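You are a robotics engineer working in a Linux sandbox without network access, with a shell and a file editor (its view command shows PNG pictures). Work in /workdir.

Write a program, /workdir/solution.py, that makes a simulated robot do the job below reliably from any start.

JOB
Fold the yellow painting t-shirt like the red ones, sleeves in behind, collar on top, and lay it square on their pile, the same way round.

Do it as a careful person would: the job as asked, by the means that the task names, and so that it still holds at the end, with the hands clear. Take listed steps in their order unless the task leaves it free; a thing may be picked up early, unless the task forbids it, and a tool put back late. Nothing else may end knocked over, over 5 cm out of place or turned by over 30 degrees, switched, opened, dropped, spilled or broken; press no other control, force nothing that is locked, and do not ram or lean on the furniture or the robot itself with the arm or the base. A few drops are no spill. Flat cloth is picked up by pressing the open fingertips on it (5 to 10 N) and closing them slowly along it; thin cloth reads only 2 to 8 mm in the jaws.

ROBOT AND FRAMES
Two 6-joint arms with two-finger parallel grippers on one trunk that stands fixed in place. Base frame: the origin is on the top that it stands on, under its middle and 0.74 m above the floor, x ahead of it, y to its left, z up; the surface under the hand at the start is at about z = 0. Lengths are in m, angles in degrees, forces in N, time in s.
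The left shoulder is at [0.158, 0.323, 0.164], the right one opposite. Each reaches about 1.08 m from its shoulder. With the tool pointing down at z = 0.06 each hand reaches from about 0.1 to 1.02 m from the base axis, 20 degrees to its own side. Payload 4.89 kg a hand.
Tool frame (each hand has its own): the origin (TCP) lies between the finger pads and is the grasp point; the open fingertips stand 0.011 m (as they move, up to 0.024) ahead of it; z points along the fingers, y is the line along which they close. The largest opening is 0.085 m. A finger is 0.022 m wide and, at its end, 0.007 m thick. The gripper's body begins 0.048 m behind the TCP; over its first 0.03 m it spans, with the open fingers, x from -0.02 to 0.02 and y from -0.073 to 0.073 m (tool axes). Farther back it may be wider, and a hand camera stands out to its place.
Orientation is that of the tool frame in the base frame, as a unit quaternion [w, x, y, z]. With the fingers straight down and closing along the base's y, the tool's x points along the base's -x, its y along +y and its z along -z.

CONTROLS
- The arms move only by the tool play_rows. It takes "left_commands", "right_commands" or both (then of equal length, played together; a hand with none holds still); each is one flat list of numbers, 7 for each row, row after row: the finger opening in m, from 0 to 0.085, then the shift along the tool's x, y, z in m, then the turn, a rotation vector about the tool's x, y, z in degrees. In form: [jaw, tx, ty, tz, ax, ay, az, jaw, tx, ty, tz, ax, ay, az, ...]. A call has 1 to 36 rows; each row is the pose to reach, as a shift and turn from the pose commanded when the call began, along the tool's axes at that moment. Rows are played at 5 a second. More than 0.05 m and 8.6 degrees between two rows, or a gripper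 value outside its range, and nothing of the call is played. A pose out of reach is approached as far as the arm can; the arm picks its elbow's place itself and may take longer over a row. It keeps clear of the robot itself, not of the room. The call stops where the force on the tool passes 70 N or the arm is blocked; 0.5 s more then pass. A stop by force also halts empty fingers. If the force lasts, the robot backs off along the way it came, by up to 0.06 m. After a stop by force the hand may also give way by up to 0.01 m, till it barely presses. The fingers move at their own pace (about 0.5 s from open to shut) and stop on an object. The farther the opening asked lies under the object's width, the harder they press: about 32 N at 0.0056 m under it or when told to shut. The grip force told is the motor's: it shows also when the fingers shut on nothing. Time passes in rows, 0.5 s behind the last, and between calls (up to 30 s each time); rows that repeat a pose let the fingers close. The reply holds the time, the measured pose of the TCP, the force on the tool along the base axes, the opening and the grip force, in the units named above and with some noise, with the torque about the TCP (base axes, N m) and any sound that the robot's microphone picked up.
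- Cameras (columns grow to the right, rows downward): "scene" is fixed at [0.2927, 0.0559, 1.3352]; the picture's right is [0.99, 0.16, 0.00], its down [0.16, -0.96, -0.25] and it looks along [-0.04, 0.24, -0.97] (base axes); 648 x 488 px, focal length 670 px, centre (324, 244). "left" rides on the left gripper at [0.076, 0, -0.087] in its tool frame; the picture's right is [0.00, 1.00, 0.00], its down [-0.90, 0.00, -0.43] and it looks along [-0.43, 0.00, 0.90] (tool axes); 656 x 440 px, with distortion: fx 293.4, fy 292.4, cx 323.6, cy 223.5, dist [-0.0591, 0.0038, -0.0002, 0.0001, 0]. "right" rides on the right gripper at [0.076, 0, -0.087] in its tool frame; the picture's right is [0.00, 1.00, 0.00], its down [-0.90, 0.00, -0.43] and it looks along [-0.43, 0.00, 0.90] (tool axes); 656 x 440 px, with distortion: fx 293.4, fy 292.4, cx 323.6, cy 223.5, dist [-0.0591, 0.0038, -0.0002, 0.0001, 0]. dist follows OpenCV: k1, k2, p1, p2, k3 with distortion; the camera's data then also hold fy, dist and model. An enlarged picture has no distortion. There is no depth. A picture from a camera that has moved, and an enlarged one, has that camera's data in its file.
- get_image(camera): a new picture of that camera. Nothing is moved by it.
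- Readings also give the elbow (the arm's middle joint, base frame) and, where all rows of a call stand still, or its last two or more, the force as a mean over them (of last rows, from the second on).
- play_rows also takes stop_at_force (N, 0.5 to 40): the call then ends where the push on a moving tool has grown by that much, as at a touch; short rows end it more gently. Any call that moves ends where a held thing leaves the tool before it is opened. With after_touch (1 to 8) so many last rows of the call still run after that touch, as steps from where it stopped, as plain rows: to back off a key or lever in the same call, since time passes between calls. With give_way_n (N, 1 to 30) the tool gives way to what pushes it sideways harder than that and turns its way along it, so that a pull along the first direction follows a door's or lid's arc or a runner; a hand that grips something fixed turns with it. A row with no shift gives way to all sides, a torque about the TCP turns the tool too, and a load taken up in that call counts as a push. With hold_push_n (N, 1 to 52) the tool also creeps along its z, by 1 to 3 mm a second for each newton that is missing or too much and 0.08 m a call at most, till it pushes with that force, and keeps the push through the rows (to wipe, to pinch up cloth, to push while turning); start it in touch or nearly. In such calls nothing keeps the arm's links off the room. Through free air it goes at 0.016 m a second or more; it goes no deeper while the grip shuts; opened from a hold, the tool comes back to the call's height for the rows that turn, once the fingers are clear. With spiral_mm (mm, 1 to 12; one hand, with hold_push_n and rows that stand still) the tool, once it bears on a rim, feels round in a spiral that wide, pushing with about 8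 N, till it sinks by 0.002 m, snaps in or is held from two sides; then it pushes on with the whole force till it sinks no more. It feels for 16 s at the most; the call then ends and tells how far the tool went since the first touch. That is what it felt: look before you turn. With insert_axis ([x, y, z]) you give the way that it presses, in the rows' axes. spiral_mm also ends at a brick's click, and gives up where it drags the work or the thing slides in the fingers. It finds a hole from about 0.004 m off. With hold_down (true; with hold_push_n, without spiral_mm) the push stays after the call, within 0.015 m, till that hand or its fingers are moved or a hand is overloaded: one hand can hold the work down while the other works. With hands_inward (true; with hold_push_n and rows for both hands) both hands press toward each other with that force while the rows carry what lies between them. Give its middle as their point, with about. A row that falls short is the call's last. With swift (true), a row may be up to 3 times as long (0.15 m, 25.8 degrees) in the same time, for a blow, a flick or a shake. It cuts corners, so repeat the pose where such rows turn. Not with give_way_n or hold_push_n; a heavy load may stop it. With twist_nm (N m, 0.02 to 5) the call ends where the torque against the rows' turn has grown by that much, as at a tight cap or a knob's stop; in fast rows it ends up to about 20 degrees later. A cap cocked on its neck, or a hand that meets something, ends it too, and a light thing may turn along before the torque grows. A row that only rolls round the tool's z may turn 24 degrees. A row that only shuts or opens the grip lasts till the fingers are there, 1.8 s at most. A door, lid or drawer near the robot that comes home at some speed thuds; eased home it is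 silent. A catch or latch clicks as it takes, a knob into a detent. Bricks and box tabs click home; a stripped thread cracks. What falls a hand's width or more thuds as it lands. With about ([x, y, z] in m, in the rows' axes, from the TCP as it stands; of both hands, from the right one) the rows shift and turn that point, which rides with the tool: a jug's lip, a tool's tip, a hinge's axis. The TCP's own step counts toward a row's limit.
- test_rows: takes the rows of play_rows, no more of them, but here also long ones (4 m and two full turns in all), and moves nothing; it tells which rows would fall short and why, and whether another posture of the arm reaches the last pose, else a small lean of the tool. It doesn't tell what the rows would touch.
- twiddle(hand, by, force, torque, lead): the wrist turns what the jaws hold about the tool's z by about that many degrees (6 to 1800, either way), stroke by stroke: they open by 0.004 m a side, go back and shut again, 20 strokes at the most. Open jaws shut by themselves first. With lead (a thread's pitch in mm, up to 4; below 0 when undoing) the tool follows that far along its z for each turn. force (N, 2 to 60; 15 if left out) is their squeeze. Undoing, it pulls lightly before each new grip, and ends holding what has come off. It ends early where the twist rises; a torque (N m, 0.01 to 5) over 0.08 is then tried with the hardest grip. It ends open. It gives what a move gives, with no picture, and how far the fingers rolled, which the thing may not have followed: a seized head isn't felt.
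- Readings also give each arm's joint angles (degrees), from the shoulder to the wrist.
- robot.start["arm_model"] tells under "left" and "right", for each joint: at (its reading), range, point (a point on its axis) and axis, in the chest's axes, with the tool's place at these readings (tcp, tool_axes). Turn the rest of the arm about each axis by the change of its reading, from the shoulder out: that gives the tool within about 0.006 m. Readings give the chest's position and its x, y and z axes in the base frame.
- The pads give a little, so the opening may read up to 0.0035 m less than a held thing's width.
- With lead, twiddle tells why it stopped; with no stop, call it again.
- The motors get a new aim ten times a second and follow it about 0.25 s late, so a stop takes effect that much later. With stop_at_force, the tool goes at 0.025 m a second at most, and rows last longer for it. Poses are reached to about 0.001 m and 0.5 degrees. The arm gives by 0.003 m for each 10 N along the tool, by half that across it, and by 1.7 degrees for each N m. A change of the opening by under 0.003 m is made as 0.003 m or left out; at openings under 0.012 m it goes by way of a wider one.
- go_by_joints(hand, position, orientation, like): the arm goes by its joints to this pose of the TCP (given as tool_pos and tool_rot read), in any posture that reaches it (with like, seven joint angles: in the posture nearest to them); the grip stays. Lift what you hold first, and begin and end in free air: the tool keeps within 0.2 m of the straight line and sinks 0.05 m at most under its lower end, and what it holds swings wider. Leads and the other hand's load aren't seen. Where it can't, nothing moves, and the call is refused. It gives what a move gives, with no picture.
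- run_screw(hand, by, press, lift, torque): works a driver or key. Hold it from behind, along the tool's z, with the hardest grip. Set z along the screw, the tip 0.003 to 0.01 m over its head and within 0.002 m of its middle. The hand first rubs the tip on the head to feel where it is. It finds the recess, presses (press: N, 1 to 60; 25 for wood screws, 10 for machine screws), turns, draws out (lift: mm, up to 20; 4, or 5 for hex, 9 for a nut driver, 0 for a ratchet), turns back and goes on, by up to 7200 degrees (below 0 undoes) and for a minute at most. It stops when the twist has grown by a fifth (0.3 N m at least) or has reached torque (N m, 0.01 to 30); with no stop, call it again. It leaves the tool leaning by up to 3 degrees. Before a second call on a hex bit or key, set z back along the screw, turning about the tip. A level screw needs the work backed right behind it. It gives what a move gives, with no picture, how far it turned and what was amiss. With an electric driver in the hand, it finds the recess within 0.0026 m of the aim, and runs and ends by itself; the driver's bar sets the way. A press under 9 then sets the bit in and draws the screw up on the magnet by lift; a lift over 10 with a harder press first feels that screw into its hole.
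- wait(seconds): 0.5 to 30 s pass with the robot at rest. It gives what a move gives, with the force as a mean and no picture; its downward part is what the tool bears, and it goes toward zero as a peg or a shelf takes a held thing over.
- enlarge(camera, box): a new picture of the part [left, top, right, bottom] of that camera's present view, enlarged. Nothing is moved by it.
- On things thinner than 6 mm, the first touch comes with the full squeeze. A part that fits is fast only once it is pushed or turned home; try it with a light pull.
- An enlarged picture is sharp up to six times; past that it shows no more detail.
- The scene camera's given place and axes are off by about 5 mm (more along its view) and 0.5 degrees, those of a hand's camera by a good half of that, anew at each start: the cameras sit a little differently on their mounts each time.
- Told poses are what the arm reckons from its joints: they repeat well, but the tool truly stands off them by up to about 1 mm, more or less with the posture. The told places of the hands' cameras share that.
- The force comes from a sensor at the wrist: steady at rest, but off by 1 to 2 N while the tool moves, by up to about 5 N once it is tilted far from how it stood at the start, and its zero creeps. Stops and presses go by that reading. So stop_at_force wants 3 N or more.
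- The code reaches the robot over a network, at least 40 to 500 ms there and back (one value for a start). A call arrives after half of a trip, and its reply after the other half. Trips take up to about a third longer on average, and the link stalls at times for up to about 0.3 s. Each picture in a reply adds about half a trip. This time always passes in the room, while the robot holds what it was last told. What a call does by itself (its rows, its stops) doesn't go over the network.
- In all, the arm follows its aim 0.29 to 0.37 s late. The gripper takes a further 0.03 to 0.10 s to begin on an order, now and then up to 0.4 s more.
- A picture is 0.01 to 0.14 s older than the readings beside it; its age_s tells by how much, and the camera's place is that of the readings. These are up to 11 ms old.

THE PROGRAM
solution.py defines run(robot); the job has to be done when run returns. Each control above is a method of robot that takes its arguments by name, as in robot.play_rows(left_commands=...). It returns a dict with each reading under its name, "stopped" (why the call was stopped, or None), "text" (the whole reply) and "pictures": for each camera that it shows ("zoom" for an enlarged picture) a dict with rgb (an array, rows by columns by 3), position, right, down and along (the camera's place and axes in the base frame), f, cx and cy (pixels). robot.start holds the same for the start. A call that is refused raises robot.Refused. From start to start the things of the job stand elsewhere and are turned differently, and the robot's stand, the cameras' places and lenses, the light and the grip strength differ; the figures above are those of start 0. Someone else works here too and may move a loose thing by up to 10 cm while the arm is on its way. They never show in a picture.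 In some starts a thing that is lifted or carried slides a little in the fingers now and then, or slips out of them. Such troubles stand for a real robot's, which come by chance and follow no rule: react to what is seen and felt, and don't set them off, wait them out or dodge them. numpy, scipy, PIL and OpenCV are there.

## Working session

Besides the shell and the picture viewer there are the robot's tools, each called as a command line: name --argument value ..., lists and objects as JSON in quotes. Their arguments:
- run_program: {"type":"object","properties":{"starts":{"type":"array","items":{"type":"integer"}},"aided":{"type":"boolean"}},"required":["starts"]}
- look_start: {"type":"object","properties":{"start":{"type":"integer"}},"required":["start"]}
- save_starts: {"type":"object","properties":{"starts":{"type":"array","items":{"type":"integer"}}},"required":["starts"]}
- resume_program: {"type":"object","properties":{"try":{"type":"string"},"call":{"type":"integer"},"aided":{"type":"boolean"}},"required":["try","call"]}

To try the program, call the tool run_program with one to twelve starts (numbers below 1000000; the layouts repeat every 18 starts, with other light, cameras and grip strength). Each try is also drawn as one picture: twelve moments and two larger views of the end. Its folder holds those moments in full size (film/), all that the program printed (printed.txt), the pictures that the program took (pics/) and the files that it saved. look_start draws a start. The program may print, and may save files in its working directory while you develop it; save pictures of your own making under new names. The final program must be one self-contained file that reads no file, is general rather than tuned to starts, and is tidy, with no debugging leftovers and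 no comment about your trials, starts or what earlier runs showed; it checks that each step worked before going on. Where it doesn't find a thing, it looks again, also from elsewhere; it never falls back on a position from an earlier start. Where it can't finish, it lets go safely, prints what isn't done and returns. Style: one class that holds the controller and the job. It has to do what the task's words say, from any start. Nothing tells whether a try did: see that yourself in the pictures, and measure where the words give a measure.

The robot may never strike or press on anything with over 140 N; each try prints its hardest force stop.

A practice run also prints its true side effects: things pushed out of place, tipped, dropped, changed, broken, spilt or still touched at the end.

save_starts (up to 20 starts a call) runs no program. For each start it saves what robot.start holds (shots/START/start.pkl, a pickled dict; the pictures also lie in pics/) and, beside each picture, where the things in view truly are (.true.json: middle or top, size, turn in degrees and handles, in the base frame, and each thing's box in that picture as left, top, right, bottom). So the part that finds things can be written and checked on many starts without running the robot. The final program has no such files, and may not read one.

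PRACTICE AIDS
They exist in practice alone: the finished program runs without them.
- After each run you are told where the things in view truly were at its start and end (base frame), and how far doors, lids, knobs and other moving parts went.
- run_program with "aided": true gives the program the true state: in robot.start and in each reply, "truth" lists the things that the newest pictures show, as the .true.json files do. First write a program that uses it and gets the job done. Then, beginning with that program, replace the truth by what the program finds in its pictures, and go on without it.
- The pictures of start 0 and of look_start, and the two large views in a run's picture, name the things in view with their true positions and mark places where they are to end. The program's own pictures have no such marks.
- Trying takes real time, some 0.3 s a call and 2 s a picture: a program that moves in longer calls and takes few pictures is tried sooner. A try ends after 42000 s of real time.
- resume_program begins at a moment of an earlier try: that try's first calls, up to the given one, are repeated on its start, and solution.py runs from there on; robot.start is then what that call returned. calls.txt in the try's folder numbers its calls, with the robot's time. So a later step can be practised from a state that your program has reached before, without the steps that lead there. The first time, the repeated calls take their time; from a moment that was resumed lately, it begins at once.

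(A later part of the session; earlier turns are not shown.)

```bash
cd /workdir/w && cat motion.py motion2.py
```

```text
class ShirtFolder:
    """The controller of the two arms and the job that they do."""

    def __init__(self, robot):
        self.robot = robot
        self.state = robot.start
        self.arms = [arm_sizes(robot.start["arm_model"][name], robot.start["chest position"])
                     for name in NAME]
        self.at = np.array([self.measured(hand, easy_yaw(hand, 0), OPEN) for hand in HANDS])
        self.holding = set()
        self.walls = [BACK_WALL, FRONT_WALL]
        self.facing = 1           # the way along x from the hem to the collar while folding
        self.lies = "heaped"      # how the shirt was last put down
        self.misses = 0
        self.shirt = WORK_SPOT    # where the shirt is looked for first
        self.pile = None          # the pile's frame as last seen
        self.home = None          # its frame before it was slid
        self.stacked = False

    # The arms

    def read(self, hand, what):
        return np.array(self.state[f"{NAME[hand]}_{what}"], float)

    def measured(self, hand, yaw, jaw):
        """The pose that the hand reports, with its yaw counted near the given one."""
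        turn = Rotation.from_quat(np.roll(self.read(hand, "tool_rot"), -1)).as_matrix()
        along = turn[:, 2]
        lean = -along[:2] * np.degrees(np.arccos(min(1, -along[2]))) / (np.hypot(*along[:2]) + 1e-9)
        leaned = tool_frames(pose((0, 0), 0, 0, lean)[None])[1][0]
        yaw = nearest_turn(-bearing(leaned.T @ turn[:, 0]), yaw)
        return np.array([*(self.read(hand, "tool_pos") + TIP * along), yaw, *lean, jaw])

    def links(self, hand, poses):
        """The arm at these poses: its parts as rows of balls (x, y, z, radius), how far back its
        elbow stands, and whether its joints reach."""
        arm = self.arms[hand]
        tcp, turns = tool_frames(poses)
        along = turns[:, :, 2]
        wrist = tcp - arm["hand"] * along
        x, y = (wrist - arm["base"])[:, :2].T
        swing = np.arctan2(y, x) + SIDE[hand] * np.arcsin(np.minimum(1, arm["offset"] / np.hypot(x, y)))
        ahead = np.c_[np.cos(swing), np.sin(swing), 0 * swing]
        aside = np.c_[np.sin(swing), -np.cos(swing), 0 * swing]
        out, across = unit(np.cross(aside, along)), SIDE[hand] * aside
        bend = wrist - arm["wrist"] * out
        forward, up = ((bend - arm["base"]) * ahead).sum(1), (bend - arm["base"])[:, 2]
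        span = np.hypot(forward, up)
        cosine = (arm["upper"] ** 2 + span ** 2 - arm["fore"] ** 2) / (2 * arm["upper"] * span)
        slope = (np.arctan2(up, forward) + np.arccos(np.clip(cosine, -1, 1)))[:, None]
        base = arm["base"] + 0 * wrist
        elbow = base + arm["upper"] * (np.cos(slope) * ahead + np.sin(slope) * [0, 0, 1])
        shoulder, cuff = arm["shoulder"] * across, bend - arm["offset"] * across
        camera = tcp + turns @ CAMERA

        def balls(*parts):
            rows = [np.linspace(np.c_[a, radius + 0 * x], np.c_[b, radius + 0 * x], count, axis=1)
                    for a, b, radius, count in parts]
            return np.concatenate(rows, axis=1)

        roll = np.degrees(np.arctan2((np.cross(out, turns[:, :, 0]) * along).sum(1),
                                     -(out * turns[:, :, 0]).sum(1)))
        roll = nearest_turn(roll, poses[:, 3] - np.degrees(swing))
        return dict(
            root=balls((base * [1, 1, 0.3], base, 0.07, 3), (base + shoulder / 2, base + shoulder * 1.15, 0.06, 3),
                       (base + shoulder, elbow + shoulder, 0.05, 9)),
            arm=balls((elbow, elbow + shoulder, 0.06, 4), (elbow, cuff, 0.04, 9)),
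            wrist=balls((cuff, bend, 0.045, 4), (bend, wrist, 0.045, 3)),
            hand=balls((wrist, tcp - 0.08 * along, 0.044, 5), (camera, camera, 0.025, 1),
                       (tcp - 0.04 * along, tcp, 0.02, 2)),
            rear=np.minimum(elbow[:, 0] - 0.053 * across[:, 0], elbow[:, 0] + 0.207 * across[:, 0])
            - 0.06 * np.abs(ahead[:, 0]),
            reaches=(np.hypot(x, y) > arm["offset"] + 0.03) & (span > 0.125)
            & (span < arm["upper"] + arm["fore"] - 0.012) & (np.abs(roll) < 170))

    @staticmethod
    def gap(first, second):
        """The least distance between two sets of balls, for each row."""
        apart = np.linalg.norm(first[:, :, None, :3] - second[:, None, :, :3], axis=3)
        return (apart - first[:, :, None, 3] - second[:, None, :, 3]).min(axis=(1, 2))

    def room(self, rows, cloth=None):
        """The least room that the arms have in these rows: from each other, the trunk, the walls,
        the table and any hanging cloth. It is below zero where they cannot go."""
        arms = [self.links(hand, rows[:, hand]) for hand in HANDS]
        if not all(arm["reaches"].all() and arm["rear"].min() > self.walls[0] for arm in arms):
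            return -1.0
        moving = [np.concatenate([arm["arm"], arm["wrist"], arm["hand"]], axis=1) for arm in arms]
        least = [self.gap(*moving) - 0.005]
        for hand, arm in enumerate(arms):
            x, y, z, radius = moving[hand].T
            least += [np.hypot(x, y) - radius - 0.05, self.walls[1] + 0.02 - x - radius, z - radius + 0.02,
                      self.gap(arm["wrist"], arm["root"][:, 3:]) - 0.044, self.gap(arm["hand"], arm["root"]) - 0.04,
                      self.gap(moving[1 - hand], arm["root"]) - 0.035]
            if cloth is not None:
                least.append(self.gap(np.concatenate([arm["root"], arm["arm"], arm["wrist"]], axis=1), cloth))
        return min(part.min() for part in least)

    def keep_off_wall(self, rows, ease):
        """The rows with each hand leaning forward by as much as keeps its elbow off the wall."""
        rows, index = rows.copy(), np.arange(len(rows))
        for hand in HANDS:
            extra = np.zeros(len(rows))
            for _ in range(20):
                leaning = rows[:, hand] + np.outer(extra, np.eye(7)[4])
                too_far = self.links(hand, leaning)["rear"] < self.walls[0] + 0.002
                if not too_far.any():
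                    break
                extra += 2.5 * too_far
            rows[:, hand, 4] += (extra - ease * np.abs(index[:, None] - index)).max(axis=1)
        return rows

    @staticmethod
    def subdivide(start, rows, shift, turn):
        """Rows from start through the given ones, none farther than shift and turn from the last."""
        rows = np.array([start, *rows])
        tcp, turns = tool_frames(rows.reshape(-1, 7))
        tcp, turns = tcp.reshape(-1, 2, 3), turns.reshape(-1, 2, 3, 3)
        change = np.diff(rows, axis=0)
        angles = np.maximum(np.linalg.norm(change[..., 3:6], axis=2), np.degrees(np.arccos(np.clip(
            (np.einsum("nhij,nhij->nh", turns[1:], turns[:-1]) - 1) / 2, -1, 1))))
        counts = np.maximum(np.linalg.norm(np.diff(tcp, axis=0), axis=2) / shift, angles / turn)
        result = []
        for first, last, count in zip(rows, rows[1:], np.ceil(counts.max(axis=1) + 1e-9).astype(int)):
            leg = np.linspace(first, last, count + 1)[1:]
            leg[..., 6] = last[:, 6]
            result.extend(leg)
        return np.array(result)

    def rows(self, route, shift=ROW_SHIFT, turn=ROW_TURN, start=None):
        """The poses of both hands along the route, row by row."""
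        start = self.at if start is None else start
        corners = [start]
        for step in route:
            corners.append(np.array([step.get(hand, corners[-1][hand]) for hand in HANDS]))
        rows = self.subdivide(start, corners[1:], 0.95 * shift, 0.95 * turn)
        return self.subdivide(start, self.keep_off_wall(rows, turn / 2), shift, turn)

    def commands(self, rows):
        """The rows as the robot takes them, for the hands that have something to do."""
        busy = [hand for hand in HANDS if np.abs(rows[:, hand] - self.at[hand]).max() > 1e-6]
        commands = {}
        for hand in busy or HANDS:
            tcp, turns = tool_frames(np.vstack([self.at[hand], rows[:, hand]]))
            turned = Rotation.from_matrix(turns[0].T @ turns[1:]).as_rotvec(degrees=True)
            table = np.c_[rows[:, hand, 6], (tcp[1:] - tcp[0]) @ turns[0], turned]
            commands[f"{NAME[hand]}_commands"] = table.ravel().tolist()
        return commands

    def allowed(self, route):
        """Whether the robot says that it can follow the route from here."""
        rows = self.rows(route, 0.3, 60)
        rows = rows[np.unique(np.linspace(0, len(rows) - 1, CALL_ROWS).round().astype(int))]
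        try:
            return "fall short" not in self.robot.test_rows(**self.commands(rows))["text"]
        except self.robot.Refused:
            return False

    def play(self, route, shift=ROW_SHIFT):
        """Move along the route. Raises RuntimeError where an arm is stopped or the cloth is lost."""
        rows = self.rows(route, shift)
        while len(rows):
            batch, rows = rows[:CALL_ROWS], rows[CALL_ROWS:]
            self.state = self.robot.play_rows(**self.commands(batch))
            self.at = batch[-1].copy()
            stopped = self.state["stopped"]
            if stopped or self.error() > 0.015:
                reached = self.readings(batch[-1])
                row = np.abs((batch - reached)[..., :6] * [1, 1, 1, 0.005, 0.005, 0.005]).sum(axis=(1, 2)).argmin()
                self.at = self.readings(batch[row])
                if "left the tool" not in str(stopped):
                    raise RuntimeError(f"an arm did not get where it should ({stopped or 'it fell short'})")
                rest = [*batch[row + 1:], *rows]
                rows = self.subdivide(self.at, rest, shift, ROW_TURN) if rest else []
            if not all(self.has_cloth(hand) for hand in self.holding):
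                raise RuntimeError("the shirt slipped out of a hand")

    def touch_down(self, route):
        """Move down along the route, but no farther than to a firm touch."""
        rows = self.rows(route, 0.012)
        self.state = self.robot.play_rows(**self.commands(rows), stop_at_force=15)
        self.at = self.readings(rows[-1]) if self.state["stopped"] else rows[-1].copy()

    def readings(self, near):
        return np.array([self.measured(hand, near[hand, 3], near[hand, 6]) for hand in HANDS])

    def error(self):
        return np.linalg.norm((self.readings(self.at) - self.at)[:, :3], axis=1).max()

    def has_cloth(self, hand):
        return 0.001 < self.read(hand, "width") < 0.03

    def ways_to(self, goal):
        """Routes through free air to the poses of the goal, the simplest first."""
        def raised(step):
            return {hand: at_height(p, max(p[2], TRAVEL_HEIGHT)) for hand, p in step.items()}

        up, over = raised(dict(enumerate(self.at))), raised(goal)
        rest = {hand: pose((0.44, 0.3 * SIDE[hand]), 0.22, -70 * SIDE[hand], jaw=self.at[hand, 6])
                for hand in HANDS}
        in_turn = [[{hand: p} for hand, p in order] for order in itertools.permutations(over.items())]
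        for detour in ([], [rest], *([{hand: rest[hand]}] for hand in HANDS)):
            for across in ([over], *in_turn[:2 * len(goal) - 2]):
                route = [up, *detour, *across, {**up, **goal}]
                yield [step for step in route if step is not up or self.at[:, 2].min() < TRAVEL_HEIGHT]

    def within_reach(self, route):
        """Whether the model lets the arms follow the route, once they stand at its first step."""
        first = np.array([route[0].get(hand, self.at[hand]) for hand in HANDS])
        start = self.keep_off_wall(first[None], 0)[0]
        return self.room(self.rows(route, 0.07, 20, start)) >= 0

    def reach(self, routes):
        """Go to the first step of the first route that can be followed; return it, or None."""
        for route in routes:
            if self.within_reach(route):
                ways = (way for way in self.ways_to(route[0]) if self.room(self.rows(way, 0.07, 20)) >= 0)
                for way in itertools.islice(ways, 2):
                    if self.allowed(way + route[1:]):
                        self.play(way)
                        if self.error() > 0.0015:
                            self.at = self.readings(self.at)
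                        return route
        return None

    def parking_places(self, hand):
        """Poses out of the other hand's way, the nearest to the work first."""
        side = SIDE[hand]
        for place, height, yaw in (((0.42, 0.42), 0.2, -70), ((0.45, 0.65), 0.3, -30), ((0.3, 0.82), 0.36, 0)):
            yield pose((place[0], side * place[1]), height, side * yaw, jaw=self.at[hand, 6])

    def alone(self, hand, route):
        """The route of one hand, once for each place at which the other hand can wait."""
        for parked in self.parking_places(1 - hand):
            yield [{hand: route[0], 1 - hand: parked}, *({hand: p} for p in route[1:])]
```

```bash
cd /workdir/w && cat see.py cloth.py
```

```text
    # Seeing

    def picture(self, camera):
        return self.robot.get_image(camera=camera)["pictures"][camera]

    def views(self, hand, spot, radius):
        """Steps that put the hand's camera over the spot, with nothing of the arms in its way."""
        height = radius / 0.42
        cone = np.array([[[*(spot + share * radius * heading(angle)), (1 - share) * height, 0.01]
                          for share in (0.4, 0.6, 0.8) for angle in range(0, 360, 30)]])
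        for yaw in SIDE[hand] * np.array([0, -40, 40, -80]):
            looking = pose((0, 0), 0, yaw, 11.5 * heading(yaw), OPEN)
            tcp, turns = tool_frames(looking[None])
            looking[:3] = [*spot, height] - tcp[0] - turns[0] @ CAMERA
            for route in self.alone(hand, [looking]):
                rows = self.keep_off_wall(np.array([[route[0][LEFT], route[0][RIGHT]]]), 0)
                if abs(rows[0, hand, 4] - looking[4]) < 6 and self.room(rows, cone) >= 0:
                    yield route

    def look(self, spot, radius):
        """A picture that shows the table within the radius of the spot, from as straight above
        as a hand can get."""
        near = RIGHT if spot[1] < -0.2 else LEFT
        for out, hand in itertools.product((0, 0.05, 0.1, 0.15), (near, 1 - near)):
            if self.reach(self.views(hand, spot + out * X, radius + out / 3)):
                return self.picture(NAME[hand])
        raise RuntimeError("the arms find no way to look at the table")

    def find(self, colour, spot, radius, height):
        """A top view and the outline in it of the thing of that colour, which is looked for at
        the spot and then all over the table."""
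        for spot, size in ((spot, radius), *((WORK_SPOT + y * Y, 0.26) for y in (0, 0.45, -0.45))):
            for _ in range(3):
                view = top_view(self.look(spot, size), height)
                outline = outline_of(colour(view))
                if outline is None:
                    break
                centre = (outline.min(axis=0) + outline.max(axis=0)) / 2
                if np.linalg.norm(centre - spot) < 0.06 and size == radius:
                    return view, outline
                spot, size = centre, radius
        raise RuntimeError(f"nothing {colour.__name__} is to be seen on the table")

    def find_shirt(self, radius=0.245, height=0.006):
        view, outline = self.find(yellow, self.shirt, radius, height)
        self.shirt = (outline.min(axis=0) + outline.max(axis=0)) / 2
        return view, outline

    def shirt_frame(self, shape, outline):
        """The frame in which the shape lies on the shirt, or None if the shirt is not so shaped."""
        hem = extreme(outline, -self.facing * X)[0]
        frame, gaps = fit(shape, outline, np.array([hem, middle(outline)[1], bearing(self.facing * X)]))
        return frame if gaps.mean() < 0.009 and gaps.max() < 0.035 else None

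    def find_pile(self, spot):
        """Measure the frame of the top red shirt: its middle, and the way from collar to fold."""
        ring = np.array([(-0.092, 0) + radius * heading(angle) for radius in np.arange(0.03, 0.065, 0.003)
                         for angle in range(-60, 61, 5)])
        for radius in (0.17, 0.22):
            view, outline = self.find(red, spot, radius, 0.034)
            creases = np.abs(cv2.Laplacian(cv2.GaussianBlur(np.log(view[..., 0]), (0, 0), 1), cv2.CV_32F))
            spot, _, angle = cv2.minAreaRect(outline.astype(np.float32))
            fits = [fit(PILE_SHAPE, outline, np.array([*spot, angle + turn])) for turn in range(0, 360, 90)]
            scores = [sample(creases, to_table(frame, ring)).mean() / (gaps.mean() + 0.002) for frame, gaps in fits]
            frame, gaps = fits[np.argmax(scores)]
            if gaps.mean() < 0.006:
                self.pile = frame
                return
            spot = middle(outline)
        raise RuntimeError("the red shirts do not show as a neat pile")

    def still_there(self, hand, place, outline):
        """Whether the hand's camera shows the cloth about the place as the outline has it."""
        spots = place + np.array([radius * heading(angle) for radius in (0.01, 0.02, 0.03, 0.04)
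                                  for angle in range(0, 360, 15)])
        seen = yellow(top_view(self.picture(NAME[hand]), 0.008))
        return (sample(seen, spots) != sample(inside(outline), spots)).mean() < 0.3

    # Handling cloth

    def pinch(self, grips, drift):
        """Press the open fingertips on the cloth and shut them along it while they drift."""
        before = {hand: self.read(hand, "wrist_force")[2] for hand in grips}
        self.play([{hand: at_height(grip, 0.04) for hand, grip in grips.items()}])
        self.touch_down([{hand: at_height(self.at[hand], 0.00018 * np.hypot(*self.at[hand, 4:6]) - 0.0015)
                          for hand in grips}])
        for _ in range(3):
            push = {hand: self.read(hand, "wrist_force")[2] - before[hand] for hand in grips}
            amiss = {hand: force - 7.5 for hand, force in push.items() if not 3.5 < force < 14}
            if not amiss:
                break
            self.play([{hand: shifted(self.at[hand], rise=0.0004 * excess) for hand, excess in amiss.items()}])
        opening = max(grip[6] for grip in grips.values())
        jaws = [*np.arange(opening - 0.007, 0.0115, -0.007), 0, 0]
        self.play([{hand: shifted(self.at[hand], share * drift, 0.003 * share, jaw=jaw) for hand in grips}
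                   for share, jaw in zip(np.linspace(0, 1, len(jaws) + 1)[1:], jaws)])
        return all(self.has_cloth(hand) for hand in grips)

    def meets_evenly(self, grips):
        """Whether both fingers of each hand come down on the table together."""
        step = np.array([grips.get(hand, self.at[hand]) for hand in HANDS])
        leaning = self.keep_off_wall(step[None], 0)[0]
        return all(abs(leaning[hand, 4:6] @ heading(grip[3] + 90)) < 8 or grip[2] > 0 for hand, grip in grips.items())

    def take(self, routes, outline, inward, purpose):
        """Pinch the cloth at the first step of the first route that can be followed, and return
        the rest of that route. Where the cloth is not there or not caught, return None."""
        def from_above(route):
            hover = {hand: at_height(p, max(p[2], HOVER_HEIGHT)) for hand, p in route[0].items()}
            return [hover, *route]

        route = self.reach(from_above(route) for route in routes if self.meets_evenly(route[0]))
        if not route:
            raise RuntimeError(f"the arms find no way to {purpose}")
        grips = {hand: p for hand, p in route[1].items() if p[2] < HOVER_HEIGHT}
        hand = min(grips)
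        if self.still_there(hand, grips[hand][:2], outline):
            if self.pinch(grips, 0.009 * inward):
                self.holding, self.misses = set(grips), 0
                return route[2:]
            self.let_go()
        self.misses += 1
        if self.misses % 3 == 0:
            raise RuntimeError(f"the fingers did not catch the cloth to {purpose}")
        return None

    @staticmethod
    def stroke(ends, onward, jaw=0.03):
        """A route that lets go at these poses and strokes the edge flat in the given direction."""
        moves = ((0.002, 0), (0.004, 0), (0.006, 0.001), (0.025, 0.005), (0.045, 0.01), (0.05, 0.05))
        return [{hand: shifted(end, by * onward, rise, jaw=jaw) for hand, end in ends.items()}
                for by, rise in moves]

    def release(self, route):
        self.holding = set()
        self.play(route)

    def let_go(self):
        """Open the shut hands where they are and draw them up."""
        shut = {hand: self.at[hand] for hand in HANDS if self.at[hand, 6] == 0}
        self.release(self.stroke(shut, 0 * X, 0.045))

    # Opening the shirt out

    def trailing(self, hand, yaw, turn):
        """Poses that hang the shirt from the hand and drag it down across the table."""
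        yaw = nearest_turn(bearing(self.facing * X) + turn, yaw)
        return [pose(WORK_SPOT + self.facing * y * Y, height, yaw)
                for y, height in (*[(0.17, 0.57)] * 5, (0.17, 0.4), (-0.23, 0.03), (-0.27, 0.011))]

    @staticmethod
    def tip_grips(hand, outline, tip):
        """The poses in which the hand can pinch across the tip, each with its turn from the cloth."""
        inward = unit(around(outline, tip, 0.045).mean(axis=0) - tip)
        return [(pose(tip + 0.025 * inward, 0, easy_yaw(hand, bearing(inward) + turn), lean * inward, 0.04), turn)
                for lean in (0, 20, 35) for turn in (0, 180)]

    def trail(self, outline, tips):
        """Hang the shirt from the first of the tips that a hand can take, and lay it out long."""
        def routes():
            for tip in tips:
                near = LEFT if tip[1] > 0 else RIGHT
                for hand in (near, 1 - near):
                    for grip, turn in self.tip_grips(hand, outline, tip):
                        lifted = shifted(grip, 0.2 * (WORK_SPOT - tip), 0.2, jaw=0)
                        yield from self.alone(hand, [grip, lifted, *self.trailing(hand, grip[3], turn)])

        route = self.take(routes(), outline, 0 * X, "lift the shirt")
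        if route:
            self.lay_out(route)

    def lay_out(self, route):
        self.play(route)
        self.let_go()
        self.lies, self.shirt = "trailed", WORK_SPOT - 0.07 * self.facing * Y

    def stretch(self, limit):
        """Draw the hands apart till the cloth between them is taut, and return their distance."""
        def pull():
            return self.read(RIGHT, "wrist_force")[1] - self.read(LEFT, "wrist_force")[1]

        slack, span = pull(), self.at[LEFT, 1] - self.at[RIGHT, 1]
        while span < limit - 0.002:
            step = min(0.02, limit - span)
            self.play([{hand: shifted(self.at[hand], SIDE[hand] * step / 2 * Y) for hand in HANDS}])
            span += step
            if pull() > slack + 2.5:
                return span - 0.015
        return span

    def hang_and_lay(self, outline, choices, inward, limit, up, down):
        """Take the shirt with both hands, stretch it at the end of the way up and lay it along
        the way down, both given as (x, height). Return the distance between the hands, or None."""
        def level(way, span, yaws):
            return [{hand: pose((x, SIDE[hand] * span / 2), height, yaws[hand]) for hand in HANDS}
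                    for x, height in way]

        def routes():
            for choice in choices:
                grips = {hand: grip for hand, (grip, _) in enumerate(choice)}
                yaws = [nearest_turn(turn - 90 * side, grip[3]) for side, (grip, turn) in zip(SIDE, choice)]
                span = min(np.linalg.norm((grips[LEFT] - grips[RIGHT])[:2]), limit, 0.37)
                lifted = {hand: shifted(grip, rise=0.09, jaw=0) for hand, grip in grips.items()}
                yield [grips, lifted, *level([*up, up[-1]], span, yaws), *level(down, limit, yaws)]

        route = self.take(routes(), outline, inward, "spread the shirt")
        if not route:
            return None
        self.play(route[:-len(down)])
        span = self.stretch(limit)
        route = level(down, span, self.at[:, 3])
        self.play(route)
        self.release(self.stroke(route[-1], 0.4 * np.sign(down[-1][0] - down[0][0]) * X, 0.04))
        return span

    def spread(self, outline, direction):
        """Spread the shirt between its tip in that direction and the one farthest from it."""
        first = extreme(outline, direction)
        second = outline[np.argmax(np.linalg.norm(outline - first, axis=1))]
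        tips = sorted((first, second), key=lambda tip: -tip[1])
        choices = sorted(itertools.product(*(self.tip_grips(hand, outline, tips[hand]) for hand in HANDS)),
                         key=lambda choice: sum(np.hypot(*grip[4:6]) + turn / 20 for grip, turn in choice))
        span = self.hang_and_lay(outline, choices, 0 * X, 0.46, ((0.43, 0.28), (0.51, 0.4)),
                                 ((0.53, 0.276), (0.435, 0.176), (0.315, 0.066), (0.255, 0.016), (0.215, 0.011)))
        if span:
            self.shirt = WORK_SPOT
            self.lies = "bunched" if span < 0.37 else {"trailed": "spread"}.get(self.lies, "spread twice")

    def lay_by_hem(self, outline, corners):
        """Hang the shirt from the corners of its hem and lay it flat, collar first."""
        across = unit(corners[LEFT] - corners[RIGHT])
        inward = heading(bearing(across) + 90)
        grips = [(pose(corners[hand] + 0.013 * inward - 0.016 * SIDE[hand] * across, 0,
                       easy_yaw(hand, bearing(-SIDE[hand] * across)), jaw=0.04), 0) for hand in HANDS]
        way = np.array([(0.08, 0.33), (0.19, 0.476), (0.24, 0.476),
                        (0.19, 0.406), (0.04, 0.246), (-0.1, 0.096), (-0.18, 0.021), (-0.235, 0.011)])
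        way[:, 0] = 0.37 + self.facing * way[:, 0] + 0.0125 * (1 - self.facing)
        if self.hang_and_lay(outline, [grips], inward, 0.274, way[:3], way[3:]):
            self.lies, self.shirt = "by the hem", np.array([way[-1, 0] + 0.19 * self.facing, 0])

    def open_out(self):
        """Make the next move toward a shirt that lies flat and face down. True once it does."""
        view, outline = self.find_shirt(0.17 if self.lies == "heaped" else 0.245)
        tips, hem = tips_of(outline), far_hem(outline)
        if self.lies == "by the hem":
            face_up = painted(view, outline)
            if not face_up and self.shirt_frame(FLAT_SHAPE, outline) is not None:
                return True
            sleeve = extreme(outline, self.facing * np.array([0.5, 1 if face_up else -1]))
            self.trail(outline, [sleeve, *tips])
        elif self.lies == "trailed":
            self.spread(outline, self.facing * Y)
        elif self.lies != "heaped" and hem is not None:
            self.lay_by_hem(outline, hem)
        elif self.lies == "spread":
            self.spread(outline, X)
        elif self.lies == "heaped":
            self.trail(outline, np.roll(tips, -(self.misses // 3), axis=0))
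        else:
            self.trail(outline, [extreme(outline, X), *tips])
        return False

    # Folding

    def fold(self, outline, choices, inward, purpose):
        """Turn an edge over. Each choice maps the hands to their grip, end pose and rise."""
        def routes():
            for choice in choices:
                arcs = together({hand: swing(shifted(grip, 0.009 * inward, 0.003), end, rise)
                                 for hand, (grip, end, rise) in choice.items()})
                yield [{hand: grip for hand, (grip, _, _) in choice.items()}, *arcs, *self.stroke(arcs[-1], inward)]

        route = self.take(routes(), outline, inward, purpose)
        if route:
            self.play(route[:6])
            self.release(route[6:])
        return bool(route)

    def fold_side(self, side):
        """Fold one side, with its sleeve, onto the back."""
        outline = self.find_shirt()[1]
        frame = self.shirt_frame(FLAT_SHAPE[side * FLAT_SHAPE[:, 1] > -0.07], outline)
        if frame is None:
            raise RuntimeError("the shirt does not lie flat")
        inward = -side * axes(frame)[1]
        local = to_frame(frame, outline) * [1, side]
        edge = local[np.abs(local[:, 0] - 0.028) < 0.006, 1].max()
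        upper = local[local[:, 0] > 0.26]
        level, cuff = upper[upper[:, 1] > upper[:, 1].max() - 0.012].mean(axis=0)
        moves = [(0.025, edge, 0.196 - edge, 0.022, 0), (level, cuff, 0.21 - cuff, 0.55 * (cuff - 0.12), 20)]
        near = LEFT if inward[1] < 0 else RIGHT

        def choice(turns):
            result = {}
            for hand, turn, (along, start, end, rise, lean) in zip((near, 1 - near), turns, moves[::self.facing]):
                yaw = easy_yaw(hand, bearing(self.facing * axes(frame)[0]) + turn)
                result[hand] = (pose(to_table(frame, (along, side * (start - 0.005))), 0, yaw, jaw=0.04),
                                pose(to_table(frame, (along, side * end)), 0.015, yaw, lean * inward), rise)
            return result

        return self.fold(outline, map(choice, itertools.product((180, 0), repeat=2)), inward, "fold a side in")

    def edge_grips(self, frame, outline, jaw, splay):
        """Grips near both ends of the edge from which the frame points into the cloth."""
        along, across = to_frame(frame, outline).T
        grips = {}
        for hand in HANDS:
            side = SIDE[hand] * self.facing
            place = (side * across)[np.abs(along - 0.03) < 0.012].max() - 0.024
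            edge = along[np.abs(side * across - place) < 0.006].min()
            outward = side * axes(frame)[1]
            grips[hand] = pose(to_table(frame, (edge + jaw / 2 - 0.015, side * place)), 0,
                               easy_yaw(hand, bearing(-outward)), splay * outward, jaw)
        return grips

    def fold_up(self):
        """Fold the hem up onto the back, so that the shirt is as long as those on the pile."""
        outline = self.find_shirt()[1]
        frame = self.shirt_frame(STRIP_SHAPE, outline)
        if frame is None:
            raise RuntimeError("the sides are not folded in straight")
        inward = axes(frame)[0]
        crease = (outline @ inward).max() - LENGTH

        def choice(splay):
            grips = self.edge_grips(frame, outline, 0.04, splay)
            return {hand: (grip, shifted(grip, (2 * (crease - grip[:2] @ inward) - 0.026) * inward, 0.0325,
                                         35 * inward, 0), 0.11) for hand, grip in grips.items()}

        done = self.fold(outline, map(choice, (0, 8, 16)), inward, "fold the hem up")
        if done:
            self.shirt = self.shirt + 0.1 * inward
        return done
```

```bash
cd /workdir/w && cat pile.py shim.py x4.py; cat mk.sh lg.sh; cat mock.py d3.py why.py | head -220
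```

```text
    # The pile

    @staticmethod
    def track(start, goal, count):
        """The frames along the arc that carries the start frame into the goal frame."""
        turn = nearest_turn(goal[2] - start[2], 0)
        shares = np.linspace(0, 1, count)
        spin = 1j * np.radians(turn + 1e-3)
        path = complex(*(goal - start)[:2]) * np.expm1(spin * shares) / np.expm1(spin)
        return start + np.c_[path.real, path.imag, turn * shares]

    def clearance(self, pile):
        """How far a pile in that frame keeps off the arms' bases, the shirt and the table's end."""
        x, y = to_table(pile, [*itertools.product(*np.linspace(-0.5, 0.5, 5) * [[LENGTH], [WIDTH]])]).T
        bases = min(np.hypot(x - arm["base"][0], y - arm["base"][1]).min() for arm in self.arms)
        return min(bases - 0.11, np.abs(y).min() - 0.17, (0.56 if self.facing > 0 else 0.68) - x.max())

    def pushes(self, start, goal):
        """Routes on which open fingers, low against one face of the pile, steer it to the goal."""
        frames = self.track(start, goal, 9)
        step = to_frame(start, self.track(start, goal, 200)[1, :2])
        face = 90 * round(bearing(step) / 90)
        skew = np.radians(bearing(step) - face)
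        bend = np.radians(frames[-1, 2] - frames[0, 2]) / (199 * np.linalg.norm(step) + 1e-6)
        if abs(skew) > 0.42 or abs(bend) > 2.5:
            return
        clear = [self.clearance(frame) + 0.003 for frame in frames]
        if min(clear) < min(0, clear[0] - 0.003, clear[-1] - 0.003):
            return
        depth = (WIDTH if face % 180 else LENGTH) / 2
        contact = -depth * np.tan(skew) - 0.0064 * bend / np.cos(skew)
        contact -= np.clip(contact, -0.025, 0.025)

        def pushing(hand, turn, frame, back, height):
            ahead = frame[2] + face
            place = frame[:2] - (depth + back) * heading(ahead) + contact * heading(ahead + 90)
            yaw = easy_yaw(hand, start[2] + face + turn) + frame[2] - start[2]
            return pose(place, height, yaw, -22 * heading(ahead), OPEN)

        near = LEFT if start[1] + goal[1] > 0 else RIGHT
        for hand, turn in itertools.product((near, 1 - near), (180, 0)):
            route = [pushing(hand, turn, start, 0.036, 0.088), pushing(hand, turn, start, 0.031, 0),
                     *(pushing(hand, turn, frame, 0.001, -0.004) for frame in frames),
                     pushing(hand, turn, frames[-1], 0.031, 0), pushing(hand, turn, frames[-1], 0.041, 0.088)]
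            yield from self.alone(hand, route)

    def can_slide(self, start, goal):
        return any(map(self.within_reach, self.pushes(start, goal)))

    def places_for(self, pile):
        """Frames to which the pile might be slid, none farther aside than it, the nearest first."""
        frames = [np.array([x, pile[1] - np.sign(pile[1]) * inward, pile[2] + turn]) for x in np.arange(0.32, 0.54, 0.03)
                  for inward in np.arange(0, 0.37, 0.04) for turn in range(-36, 37, 12)]
        return sorted((frame for frame in frames if self.clearance(frame) > 0),
                      key=lambda frame: np.linalg.norm((frame - pile) * [1, 1, 0.004]))

    def first_leg(self, start, goal):
        """Where to slide the pile first to get it to the goal in two pushes at most, or None."""
        if self.can_slide(start, goal):
            return goal
        return next((halt for halt in self.places_for(goal) if np.linalg.norm((halt - start)[:2]) > 0.04
                     and self.can_slide(halt, goal) and self.can_slide(start, halt)), None)

    def slide(self, goal):
        route = self.reach(self.pushes(self.pile, goal))
        if not route:
            raise RuntimeError("the arms find no way to slide the pile")
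        self.play(route[1:2])
        self.play(route[2:-2], 0.02)
        self.play(route[-2:])
        self.pile = goal

    def layings(self, pile, span, margin):
        """Routes on which two hands, the span apart, hang the folded shirt over the collar end of
        the pile and lay it along it, with at least the margin of room. A style of leaning is the
        pitch of both hands, and how far the nearer and the farther one lean apart."""
        onward, across = axes(pile) * [[1], [self.facing]]
        near = LEFT if pile[1] > 0 else RIGHT

        def step(along, height, style):
            pitch, splays = style[0], {near: style[1], 1 - near: style[2]}
            return {hand: pose(pile[:2] + (along - LENGTH / 2) * onward + SIDE[hand] * span / 2 * across,
                               PILE_HEIGHT + height, easy_yaw(hand, bearing(-SIDE[hand] * across)),
                               pitch * onward + splays[hand] * SIDE[hand] * across) for hand in HANDS}

        def fits(along, height, style):
            cloth = np.array([[[*to_table(pile, (share * along - LENGTH / 2, aside)),
                                PILE_HEIGHT + 0.015 + share * height, 0.03]
                               for share in np.linspace(0, 1, 6) for aside in np.linspace(-0.08, 0.08, 5)]])
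            return self.room(np.array([list(step(along, height, style).values())]), cloth) >= margin

        def styles(pitches, *places):
            every = (np.array([pitch, *splays]) for splays in ((5, 5), (-5, 20), (-18, 38)) for pitch in pitches)
            return list(itertools.islice((s for s in every if all(fits(*place, s) for place in places)), 3))

        lasts = styles((10, 0, 25, -10, 45), (0.203, 0.016), (0.253, 0.066))
        firsts = lasts and styles((20, 35, 0, 50, -20, -35), (0, 0.235), (0.005, 0.19))
        for first, last in itertools.product(firsts, lasts):
            route = [step(along, height, first + share * (last - first)) for along, height, share in (
                (0, 0.235, 0), (0.005, 0.19, 0), (0.1, 0.1, 0.45), (0.185, 0.035, 0.9), (0.203, 0.016, 1))]
            beside = {hand: shifted(p, 0.05 * X - 0.12 * SIDE[near] * Y, 0.015) for hand, p in route[0].items()}
            route = [beside, *route, *self.stroke(route[-1], onward)]
            if self.within_reach(route):
                yield route

    def fetch_pile(self):
        """Slide the pile to where both hands can work over it. True once it stands there."""
        self.find_pile(self.pile[:2])
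        if any(self.layings(self.pile, 0.14, 0.005)):
            return True
        home = self.pile if self.home is None else self.home
        goals = [goal for goal in self.places_for(self.pile)
                 if self.can_slide(self.pile, goal) and any(self.layings(goal, 0.14, 0.012))]
        goal = next(itertools.chain((goal for goal in goals if self.can_slide(goal, home)),
                                    (goal for goal in goals if self.first_leg(goal, home) is not None)), None)
        if goal is None:
            raise RuntimeError("the pile stands where two hands cannot lay the shirt on it")
        self.home = home
        self.slide(goal)
        return False

    def return_pile(self):
        """Slide the pile back toward where it stood. True once it is there."""
        if self.home is None:
            return True
        if self.stacked:
            self.pile = self.top_shirt()[2]
        else:
            self.find_pile(self.pile[:2])
        if np.linalg.norm((self.pile - self.home)[:2]) < 0.025 and abs(nearest_turn(self.pile[2] - self.home[2], 0)) < 12:
            return True
        goal = self.first_leg(self.pile, self.home)
        if goal is None:
            raise RuntimeError("the arms find no way to slide the pile back")
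        self.slide(goal)
        return False

    def stack(self):
        """Lift the folded shirt by its fold and lay it, turned over, on the pile."""
        outline = self.find_shirt(0.17, 0.012)[1]
        frame, gaps = fit(PILE_SHAPE, outline, np.array([*middle(outline), bearing(-self.facing * X)]))
        if gaps.mean() > 0.014:
            raise RuntimeError("the shirt is not folded neatly")
        frame = np.array([*to_table(frame, (LENGTH / 2, 0)), frame[2] + 180])
        inward = axes(frame)[0]

        def routes():
            for splay in (0, 8, 16):
                grips = self.edge_grips(frame, outline, 0.047, splay)
                lift = [{hand: shifted(grip, by * inward, rise, lean * inward, 0) for hand, grip in grips.items()}
                        for by, rise, lean in ((0.03, 0.07, 0), (0.1, 0.16, 0), (0.14, 0.29, 20))]
                for laying in self.layings(self.pile, np.linalg.norm((grips[LEFT] - grips[RIGHT])[:2]), 0):
                    yield [grips, *lift, *laying]

        route = self.take(routes(), outline, inward, "carry the shirt to the pile")
        if not route:
            return False
        self.play([*route[:5], *[route[4]] * 3])
        self.play(route[5:9], 0.025)
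        self.release(route[9:])
        return True

    def top_shirt(self):
        """The view, the outline and the frame of the yellow shirt on the pile."""
        self.shirt = self.pile[:2]
        view, outline = self.find_shirt(0.17, PILE_HEIGHT + 0.012)
        return view, outline, fit(PILE_SHAPE, outline, np.array([*middle(outline), self.pile[2]]))[0]

    def check_stack(self):
        """Make sure that the shirt lies face up and square on the pile."""
        view, outline, _ = self.top_shirt()
        local = to_frame(self.pile, outline)
        off = np.abs(np.array([-local.min(axis=0), local.max(axis=0)]) - [LENGTH / 2, WIDTH / 2]).max()
        if off > 0.025 or not painted(view, outline):
            raise RuntimeError("the shirt does not lie square on the pile")
        self.stacked = True
        return True

    # The job

    def survey(self):
        """Find the pile and the shirt. The collars on the pile point to the wall."""
        scene = self.picture("scene")
        pile, shirt = (outline_of(colour(top_view(scene, 0.03)), 0.003) for colour in (red, yellow))
        self.shirt = WORK_SPOT if shirt is None else middle(shirt)
        self.find_pile(WORK_SPOT if pile is None else middle(pile))
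        self.facing = 1 if heading(self.pile[2])[0] > 0 else -1
        self.walls = [BACK_WALL, np.inf] if self.facing > 0 else [-np.inf, FRONT_WALL]
        return True

    def put_down(self):
        """After a mishap, lay what a hand still holds out on the table, and open both hands."""
        held = [hand for hand in self.holding if self.has_cloth(hand)]
        self.lies, self.holding = "heaped", set(held[:1])
        for hand in self.holding:
            self.play([{1 - hand: shifted(self.at[1 - hand], jaw=0.045)}] * 3)
            routes = (route for turn in (0, 180) for route in self.alone(hand, self.trailing(hand, self.at[hand, 3], turn)))
            route = self.reach(routes)
            if route:
                return self.lay_out(route)
        return self.let_go()

    def clear_hands(self):
        return self.reach([{LEFT: left, RIGHT: right}] for left, right in zip(*map(self.parking_places, HANDS)))

    def carry_out(self, steps, moves):
        """Repeat each step till it reports success; after a mishap begin again with the first.
        True if all steps were done within so many moves."""
        done, mishap = 0, False
        for _ in range(moves):
            try:
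                if mishap:
                    self.put_down()
                mishap = False
                done += bool(steps[done]())
            except RuntimeError as trouble:
                print(f"Starting over: {trouble}.")
                done, mishap = 0, True
            if done == len(steps):
                return True
        return False

    def do_job(self):
        if self.carry_out([self.survey], 3):
            self.carry_out([self.open_out, lambda: self.fold_side(1), lambda: self.fold_side(-1), self.fold_up,
                            self.fetch_pile, self.stack, self.check_stack], MOVES)
        if not self.stacked:
            print("Not done: the yellow shirt does not lie folded on the pile.")
        if not self.carry_out([self.return_pile], 5):
            print("Not done: the pile is not back in its place.")
        self.carry_out([self.clear_hands], 2)


# ---------------------------------------------------------------- development only
import pickle, time, traceback
np.set_printoptions(suppress=True, precision=3, linewidth=200)
class Spy:
    def __init__(s, robot):
        s.r = robot; s.Refused = robot.Refused; s.start = dict(robot.start); s.t0 = time.time(); s.t = s.start['t']; s.truth = s.start.get('truth'); s.n = 0; s.seen = {}
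        if 'arm_model' not in s.start: s.start['arm_model'] = pickle.load(open('/workdir/shots/0/start.pkl', 'rb'))['arm_model']
    def log(s, *a): print('[%5.1f|%4.0f|%3d]' % (s.t, time.time() - s.t0, s.n), *a, flush=True, file=open('log.txt', 'a'))
    def once(s, key, text):
        if s.seen.get(key) != text: s.log('   ', key, text)
        s.seen[key] = text
    def show(s):
        for t in s.truth or []:
            if 'paint' in t['name']: s.once('own', f"{t['own_corners']} neck {t['neck']} open {t['lies_open']} top {t['top_z']}")
            if 'red t' in t['name']: s.once('red%d' % (t['centre'][2] > 0.02), f"{t['centre']} {t['yaw'] - 90}")
    def __getattr__(s, name):
        def call(**k):
            r = getattr(s.r, name)(**k); s.n += 1; s.t = r.get('t', s.t); s.truth = r.get('truth', s.truth)
            if name == 'play_rows':
                n = len(next(iter(k.values()))) // 7
                s.log('rows', n, *[f"{h[0]}{np.round(r[h+'_tool_pos'],3)} F{r[h+'_wrist_force']} w{r[h+'_width']}" for h in NAME if h + '_commands' in k], (r['stopped'] or '')[:150], ' '.join(l[:150] for l in r['text'].split('\n') if 'short' in l or 'sound' in l))
            elif name == 'test_rows':
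                if 'short' in r['text']: s.log('test', r['text'][:130].replace('\n', ' '))
            else:
                s.log(name, k.get('camera', ''))
                if name == 'get_image': s.show()
            return r
        return call
def spied(robot):
    spy = Spy(robot); s = ShirtFolder(spy)
    def wrap(name, result=True):
        f = getattr(s, name)
        def g(*a, **k):
            if not result: spy.log('>>', name, s.lies)
            try: r = f(*a, **k)
            except RuntimeError as e: spy.log('!!', name, e); raise
            if result: spy.log('<<', name, r if name != 'find_pile' else s.pile)
            return r
        setattr(s, name, g)
    for n in 'open_out trail spread lay_by_hem fold_side fold_up fetch_pile slide stack check_stack return_pile put_down'.split(): wrap(n, False)
    for n in 'still_there pinch stretch shirt_frame find_pile'.split(): wrap(n)
    return spy, s
def run(robot):
    spy,s=spied(robot); s.do_job()
#!/bin/bash
cd /workdir/w; cat head.py <(echo; echo) motion.py motion2.py see.py cloth.py pile.py shim.py $1 > ../solution.py; python3 -m py_compile ../solution.py
#!/bin/bash
# lg.sh run start : one line per action
grep -E ">>|!!|<< (stretch|pinch F|still_there F|shirt_frame None)|test|stopped|sound" /workdir/runs/$1_start$2/log.txt | grep -v open_out | sed -E 's/\[ *([0-9]+)\.[0-9]\| *([0-9]+)\| *([0-9]+)\] /\3:/; s/>> //; s/(stretch 0\....)[0-9]*/\1/; s/ (heaped|trailed|spread twice|spread|by the hem|bunched)$//; s/<< //' | cut -c1-${3:-150} | tr '\n' ';'; echo; tail -1 /workdir/runs/$1_start$2/log.txt | cut -c1-18
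# kinematic stand-in: python3 mock.py start  (pictures are drawn from simple polygons)
import sys,os,runpy,copy; sys.path.insert(0,'/workdir/w')
from util import *
from scipy.spatial.transform import Rotation as Rot
class Refused(Exception): pass
class Mock:
    Refused=Refused
    def __init__(s,i,things):
        s.start=start(i); s.t=0; s.things=things; s.P={}; s.w={}
        for h in('left','right'): s.P[h]=np.array(s.start[h+'_tool_pos']),Rot.from_quat(np.roll(s.start[h+'_tool_rot'],-1)).as_matrix(); s.w[h]=0.085
    def rep(s):
        r={'stopped':None,'text':'','t':s.t}
        for h,(p,R) in s.P.items():
            r[h+'_tool_pos']=np.round(p,4).tolist(); r[h+'_tool_rot']=np.roll(Rot.from_matrix(R).as_quat(),1).tolist(); r[h+'_wrist_force']=[0,0,7 if p[2]<0.028 else 0]; r[h+'_width']=round(max(0.005,s.w[h]),3)
        return r
    def play_rows(s,**k):
        for h in s.P:
            if h+'_commands' in k:
                rows=np.reshape(k[h+'_commands'],(-1,7)); p0,R0=s.P[h]; n=len(rows); assert n<=36
                for r in rows:
                    p,R=p0+R0@r[1:4],R0@Rot.from_rotvec(np.radians(r[4:])).as_matrix()
                    assert np.linalg.norm(p-s.P[h][0])<=0.05 and np.degrees(Rot.from_matrix(R.T@s.P[h][1]).magnitude())<=8.6 and 0<=r[0]<=0.085
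                    s.P[h]=p,R; s.w[h]=r[0]
        s.t+=0.7+0.2*n; return s.rep()
    def get_image(s,camera):
        p,R=s.P[camera]; C=np.array([[0,1,0],[-0.9018,0,-0.4322],[-0.4322,0,0.9018]])@R.T
        pic=dict(position=p+R@[0.076,0,-0.087],right=C[0],down=C[1],along=C[2],f=293.,cx=328,cy=220); im=np.full((440,656,3),(200,170,135),np.uint8)
        v,u=np.indices((440,656)); ray=np.dstack([(u-327.5)/293,(v-219.5)/293,u*0+1.])@C; ray[...,2]=np.minimum(ray[...,2],-1e-3)
        for col,z,poly in (s.things() if callable(s.things) else s.things):
            top=cv2.fillPoly(np.zeros((2000,1000),np.uint8),[np.round((poly+[0.1,1])*1000).astype(np.int32)],1)
            q=((pic['position']+ray*((z-pic['position'][2])/ray[...,2:]))[...,:2]+[0.1,1])*1000
            im[cv2.remap(top,np.clip(q,-5,3000).astype(np.float32),None,cv2.INTER_NEAREST)>0]=col
        pic['rgb']=im; return {'pictures':{camera:pic}}
    def enlarge(s,camera,box): return {'pictures':{'zoom':s.get_image(camera)['pictures'][camera]}}
    def test_rows(s,**k): return {'text':''}
def pile_polys(G,f):
    S=G['PILE_SHAPE']; n=len(S)//2; poly=np.vstack([S[:n],S[n:][::-1]]); a=np.radians(np.arange(-80,81,10))
    ring=np.vstack([np.c_[np.cos(a),np.sin(a)]*0.05,np.c_[np.cos(a),np.sin(a)][::-1]*0.047])+[-0.092,0]
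    return [((190,80,80),0.034,G['to_table'](f,poly)),((150,60,60),0.034,G['to_table'](f,ring))]
# dry run of the whole job with scripted cloth shapes
from mock import *; from why import *; import time,glob
G=runpy.run_path('/workdir/solution.py'); globals().update({k:v for k,v in G.items() if k[0]!='_'})
def fr(i):
    o=np.array(truth(i)['shirt']['own_corners'])[:,:2]; return np.array([*o[3],bearing(o[2]-o[3])])
def ol(f,z=0.006): return outline_of(yellow(top_view(load('/workdir/runs/'+f),z)))
HEAP=np.load('heap.npy'); YEL=(215,165,50)
TRAIL=ol('007_start0/pics/023_left')+[0.02,0.06]; DIAG=ol('009_start0/pics/040_left')+[0.015,0]; SLV=ol('009_start0/pics/060_left')+[0.045,0]
FLAT=ol('011_start0/pics/073_left'); STRIP=ol('015_start0/pics/096_left'); PACK=ol('015_start0/pics/108_left',0.012)
for i in map(int,sys.argv[1:] or range(18)):
    T=truth(i)['top']; W=dict(pile=np.array([*T['centre'][:2],T['yaw']-90]),poly=to_table(fr(i),HEAP),z=0.006)
    m=Mock(i,lambda:pile_polys(G,W['pile'])+[(YEL,W['z'],W['poly'])]); s=ShirtFolder(m); t=time.time(); out=[]
    s.find_pile(W['pile'][:2]); f=s.facing=1 if heading(s.pile[2])[0]>0 else -1; s.walls=[BACK_WALL,9] if f>0 else [-9,FRONT_WALL]; s.shirt=middle(W['poly'])
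    p=s.pinch
    def pinch(g,d): out.append(' '.join('%s%d/%d'%('LR'[h],g[h][3],np.hypot(*s.at[h,4:6])) for h in g)); return p(g,d)
    s.pinch=pinch; sl=s.slide
    def slide(g): out.append('slide %s'%g.round(2)); sl(g); W['pile']=g
    s.slide=slide
    rc=s.reach
    def reach(routes):
        routes=list(routes) if os.environ.get('V') else routes; r=rc(routes)
        if r is None and os.environ.get('V') and routes and len(routes[0])>1:
            for q in routes[:int(os.environ['V'])]:
                print('  route',whyroute(s,q))
                if s.within_reach(q):
                    for w in s.ways_to(q[0]): print('     way',why(s,s.rows(w,0.07,20)))
        return r
    s.reach=reach
    rot=lambda P,c:P if f>0 else np.array([2*c,0])-P
    try:
        s.open_out(); W['poly']=rot(TRAIL,0.34); s.open_out(); W['poly']=DIAG*[1,f]; s.lies='spread'; s.open_out(); W['poly']=SLV*[1,f]; s.open_out()
        W['poly']=rot(FLAT,0.3825); assert s.open_out(),s.lies
        s.fold_side(1); s.fold_side(-1); W['poly']=rot(STRIP,0.3825); s.fold_up(); W['poly']=rot(PACK,0.3825); W['z']=0.012
        while not s.fetch_pile(): pass
        s.stack(); s.look(s.pile[:2],0.17)
        while not s.return_pile(): pass
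        s.clear_hands()
    except RuntimeError as e: out.append('ERROR %s'%e)
    print(i,round(m.t),round(time.time()-t,1),' | '.join(out),flush=True)
import numpy as np
def why(s,rows,cloth=None):
    arms=[s.links(h,rows[:,h]) for h in (0,1)]; P={}
    def gap(a,b): return (np.linalg.norm(a[:,:,None,:3]-b[:,None,:,:3],axis=3)-a[:,:,None,3]-b[:,None,:,3]).min(axis=(1,2))
    mv=[np.concatenate([a['arm'],a['wrist'],a['hand']],axis=1) for a in arms]; P['arms']=gap(*mv)-0.005
    for h,a in enumerate(arms):
        x,y,z,r=mv[h].T; n='LR'[h]
        P[n+'reach']=np.where(a['reaches'],1,-1.); P[n+'rear']=np.where(a['rear']>s.walls[0],1,-1.); P[n+'post']=(np.hypot(x,y)-r-0.05).min(0); P[n+'front']=(s.walls[1]+0.02-x-r).min(0); P[n+'table']=(z-r+0.02).min(0)
        P[n+'wrist-root']=gap(a['wrist'],a['root'][:,3:])-0.044; P[n+'hand-root']=gap(a['hand'],a['root'])-0.04; P[n+'root-other']=gap(mv[1-h],a['root'])-0.035
        if cloth is not None: P[n+'cloth']=gap(np.concatenate([a['root'],a['arm'],a['wrist']],axis=1),cloth)
    return [(k,round(v.min(),3),'%d/%d'%(v.argmin(),len(v)),rows[v.argmin(),:,:6].round(2).tolist()) for k,v in P.items() if v.min()<0]
def whyroute(s,route):
    first=np.array([route[0].get(h,s.at[h]) for h in (0,1)]); return why(s,s.rows(route,0.07,20,s.keep_off_wall(first[None],0)[0]))
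```

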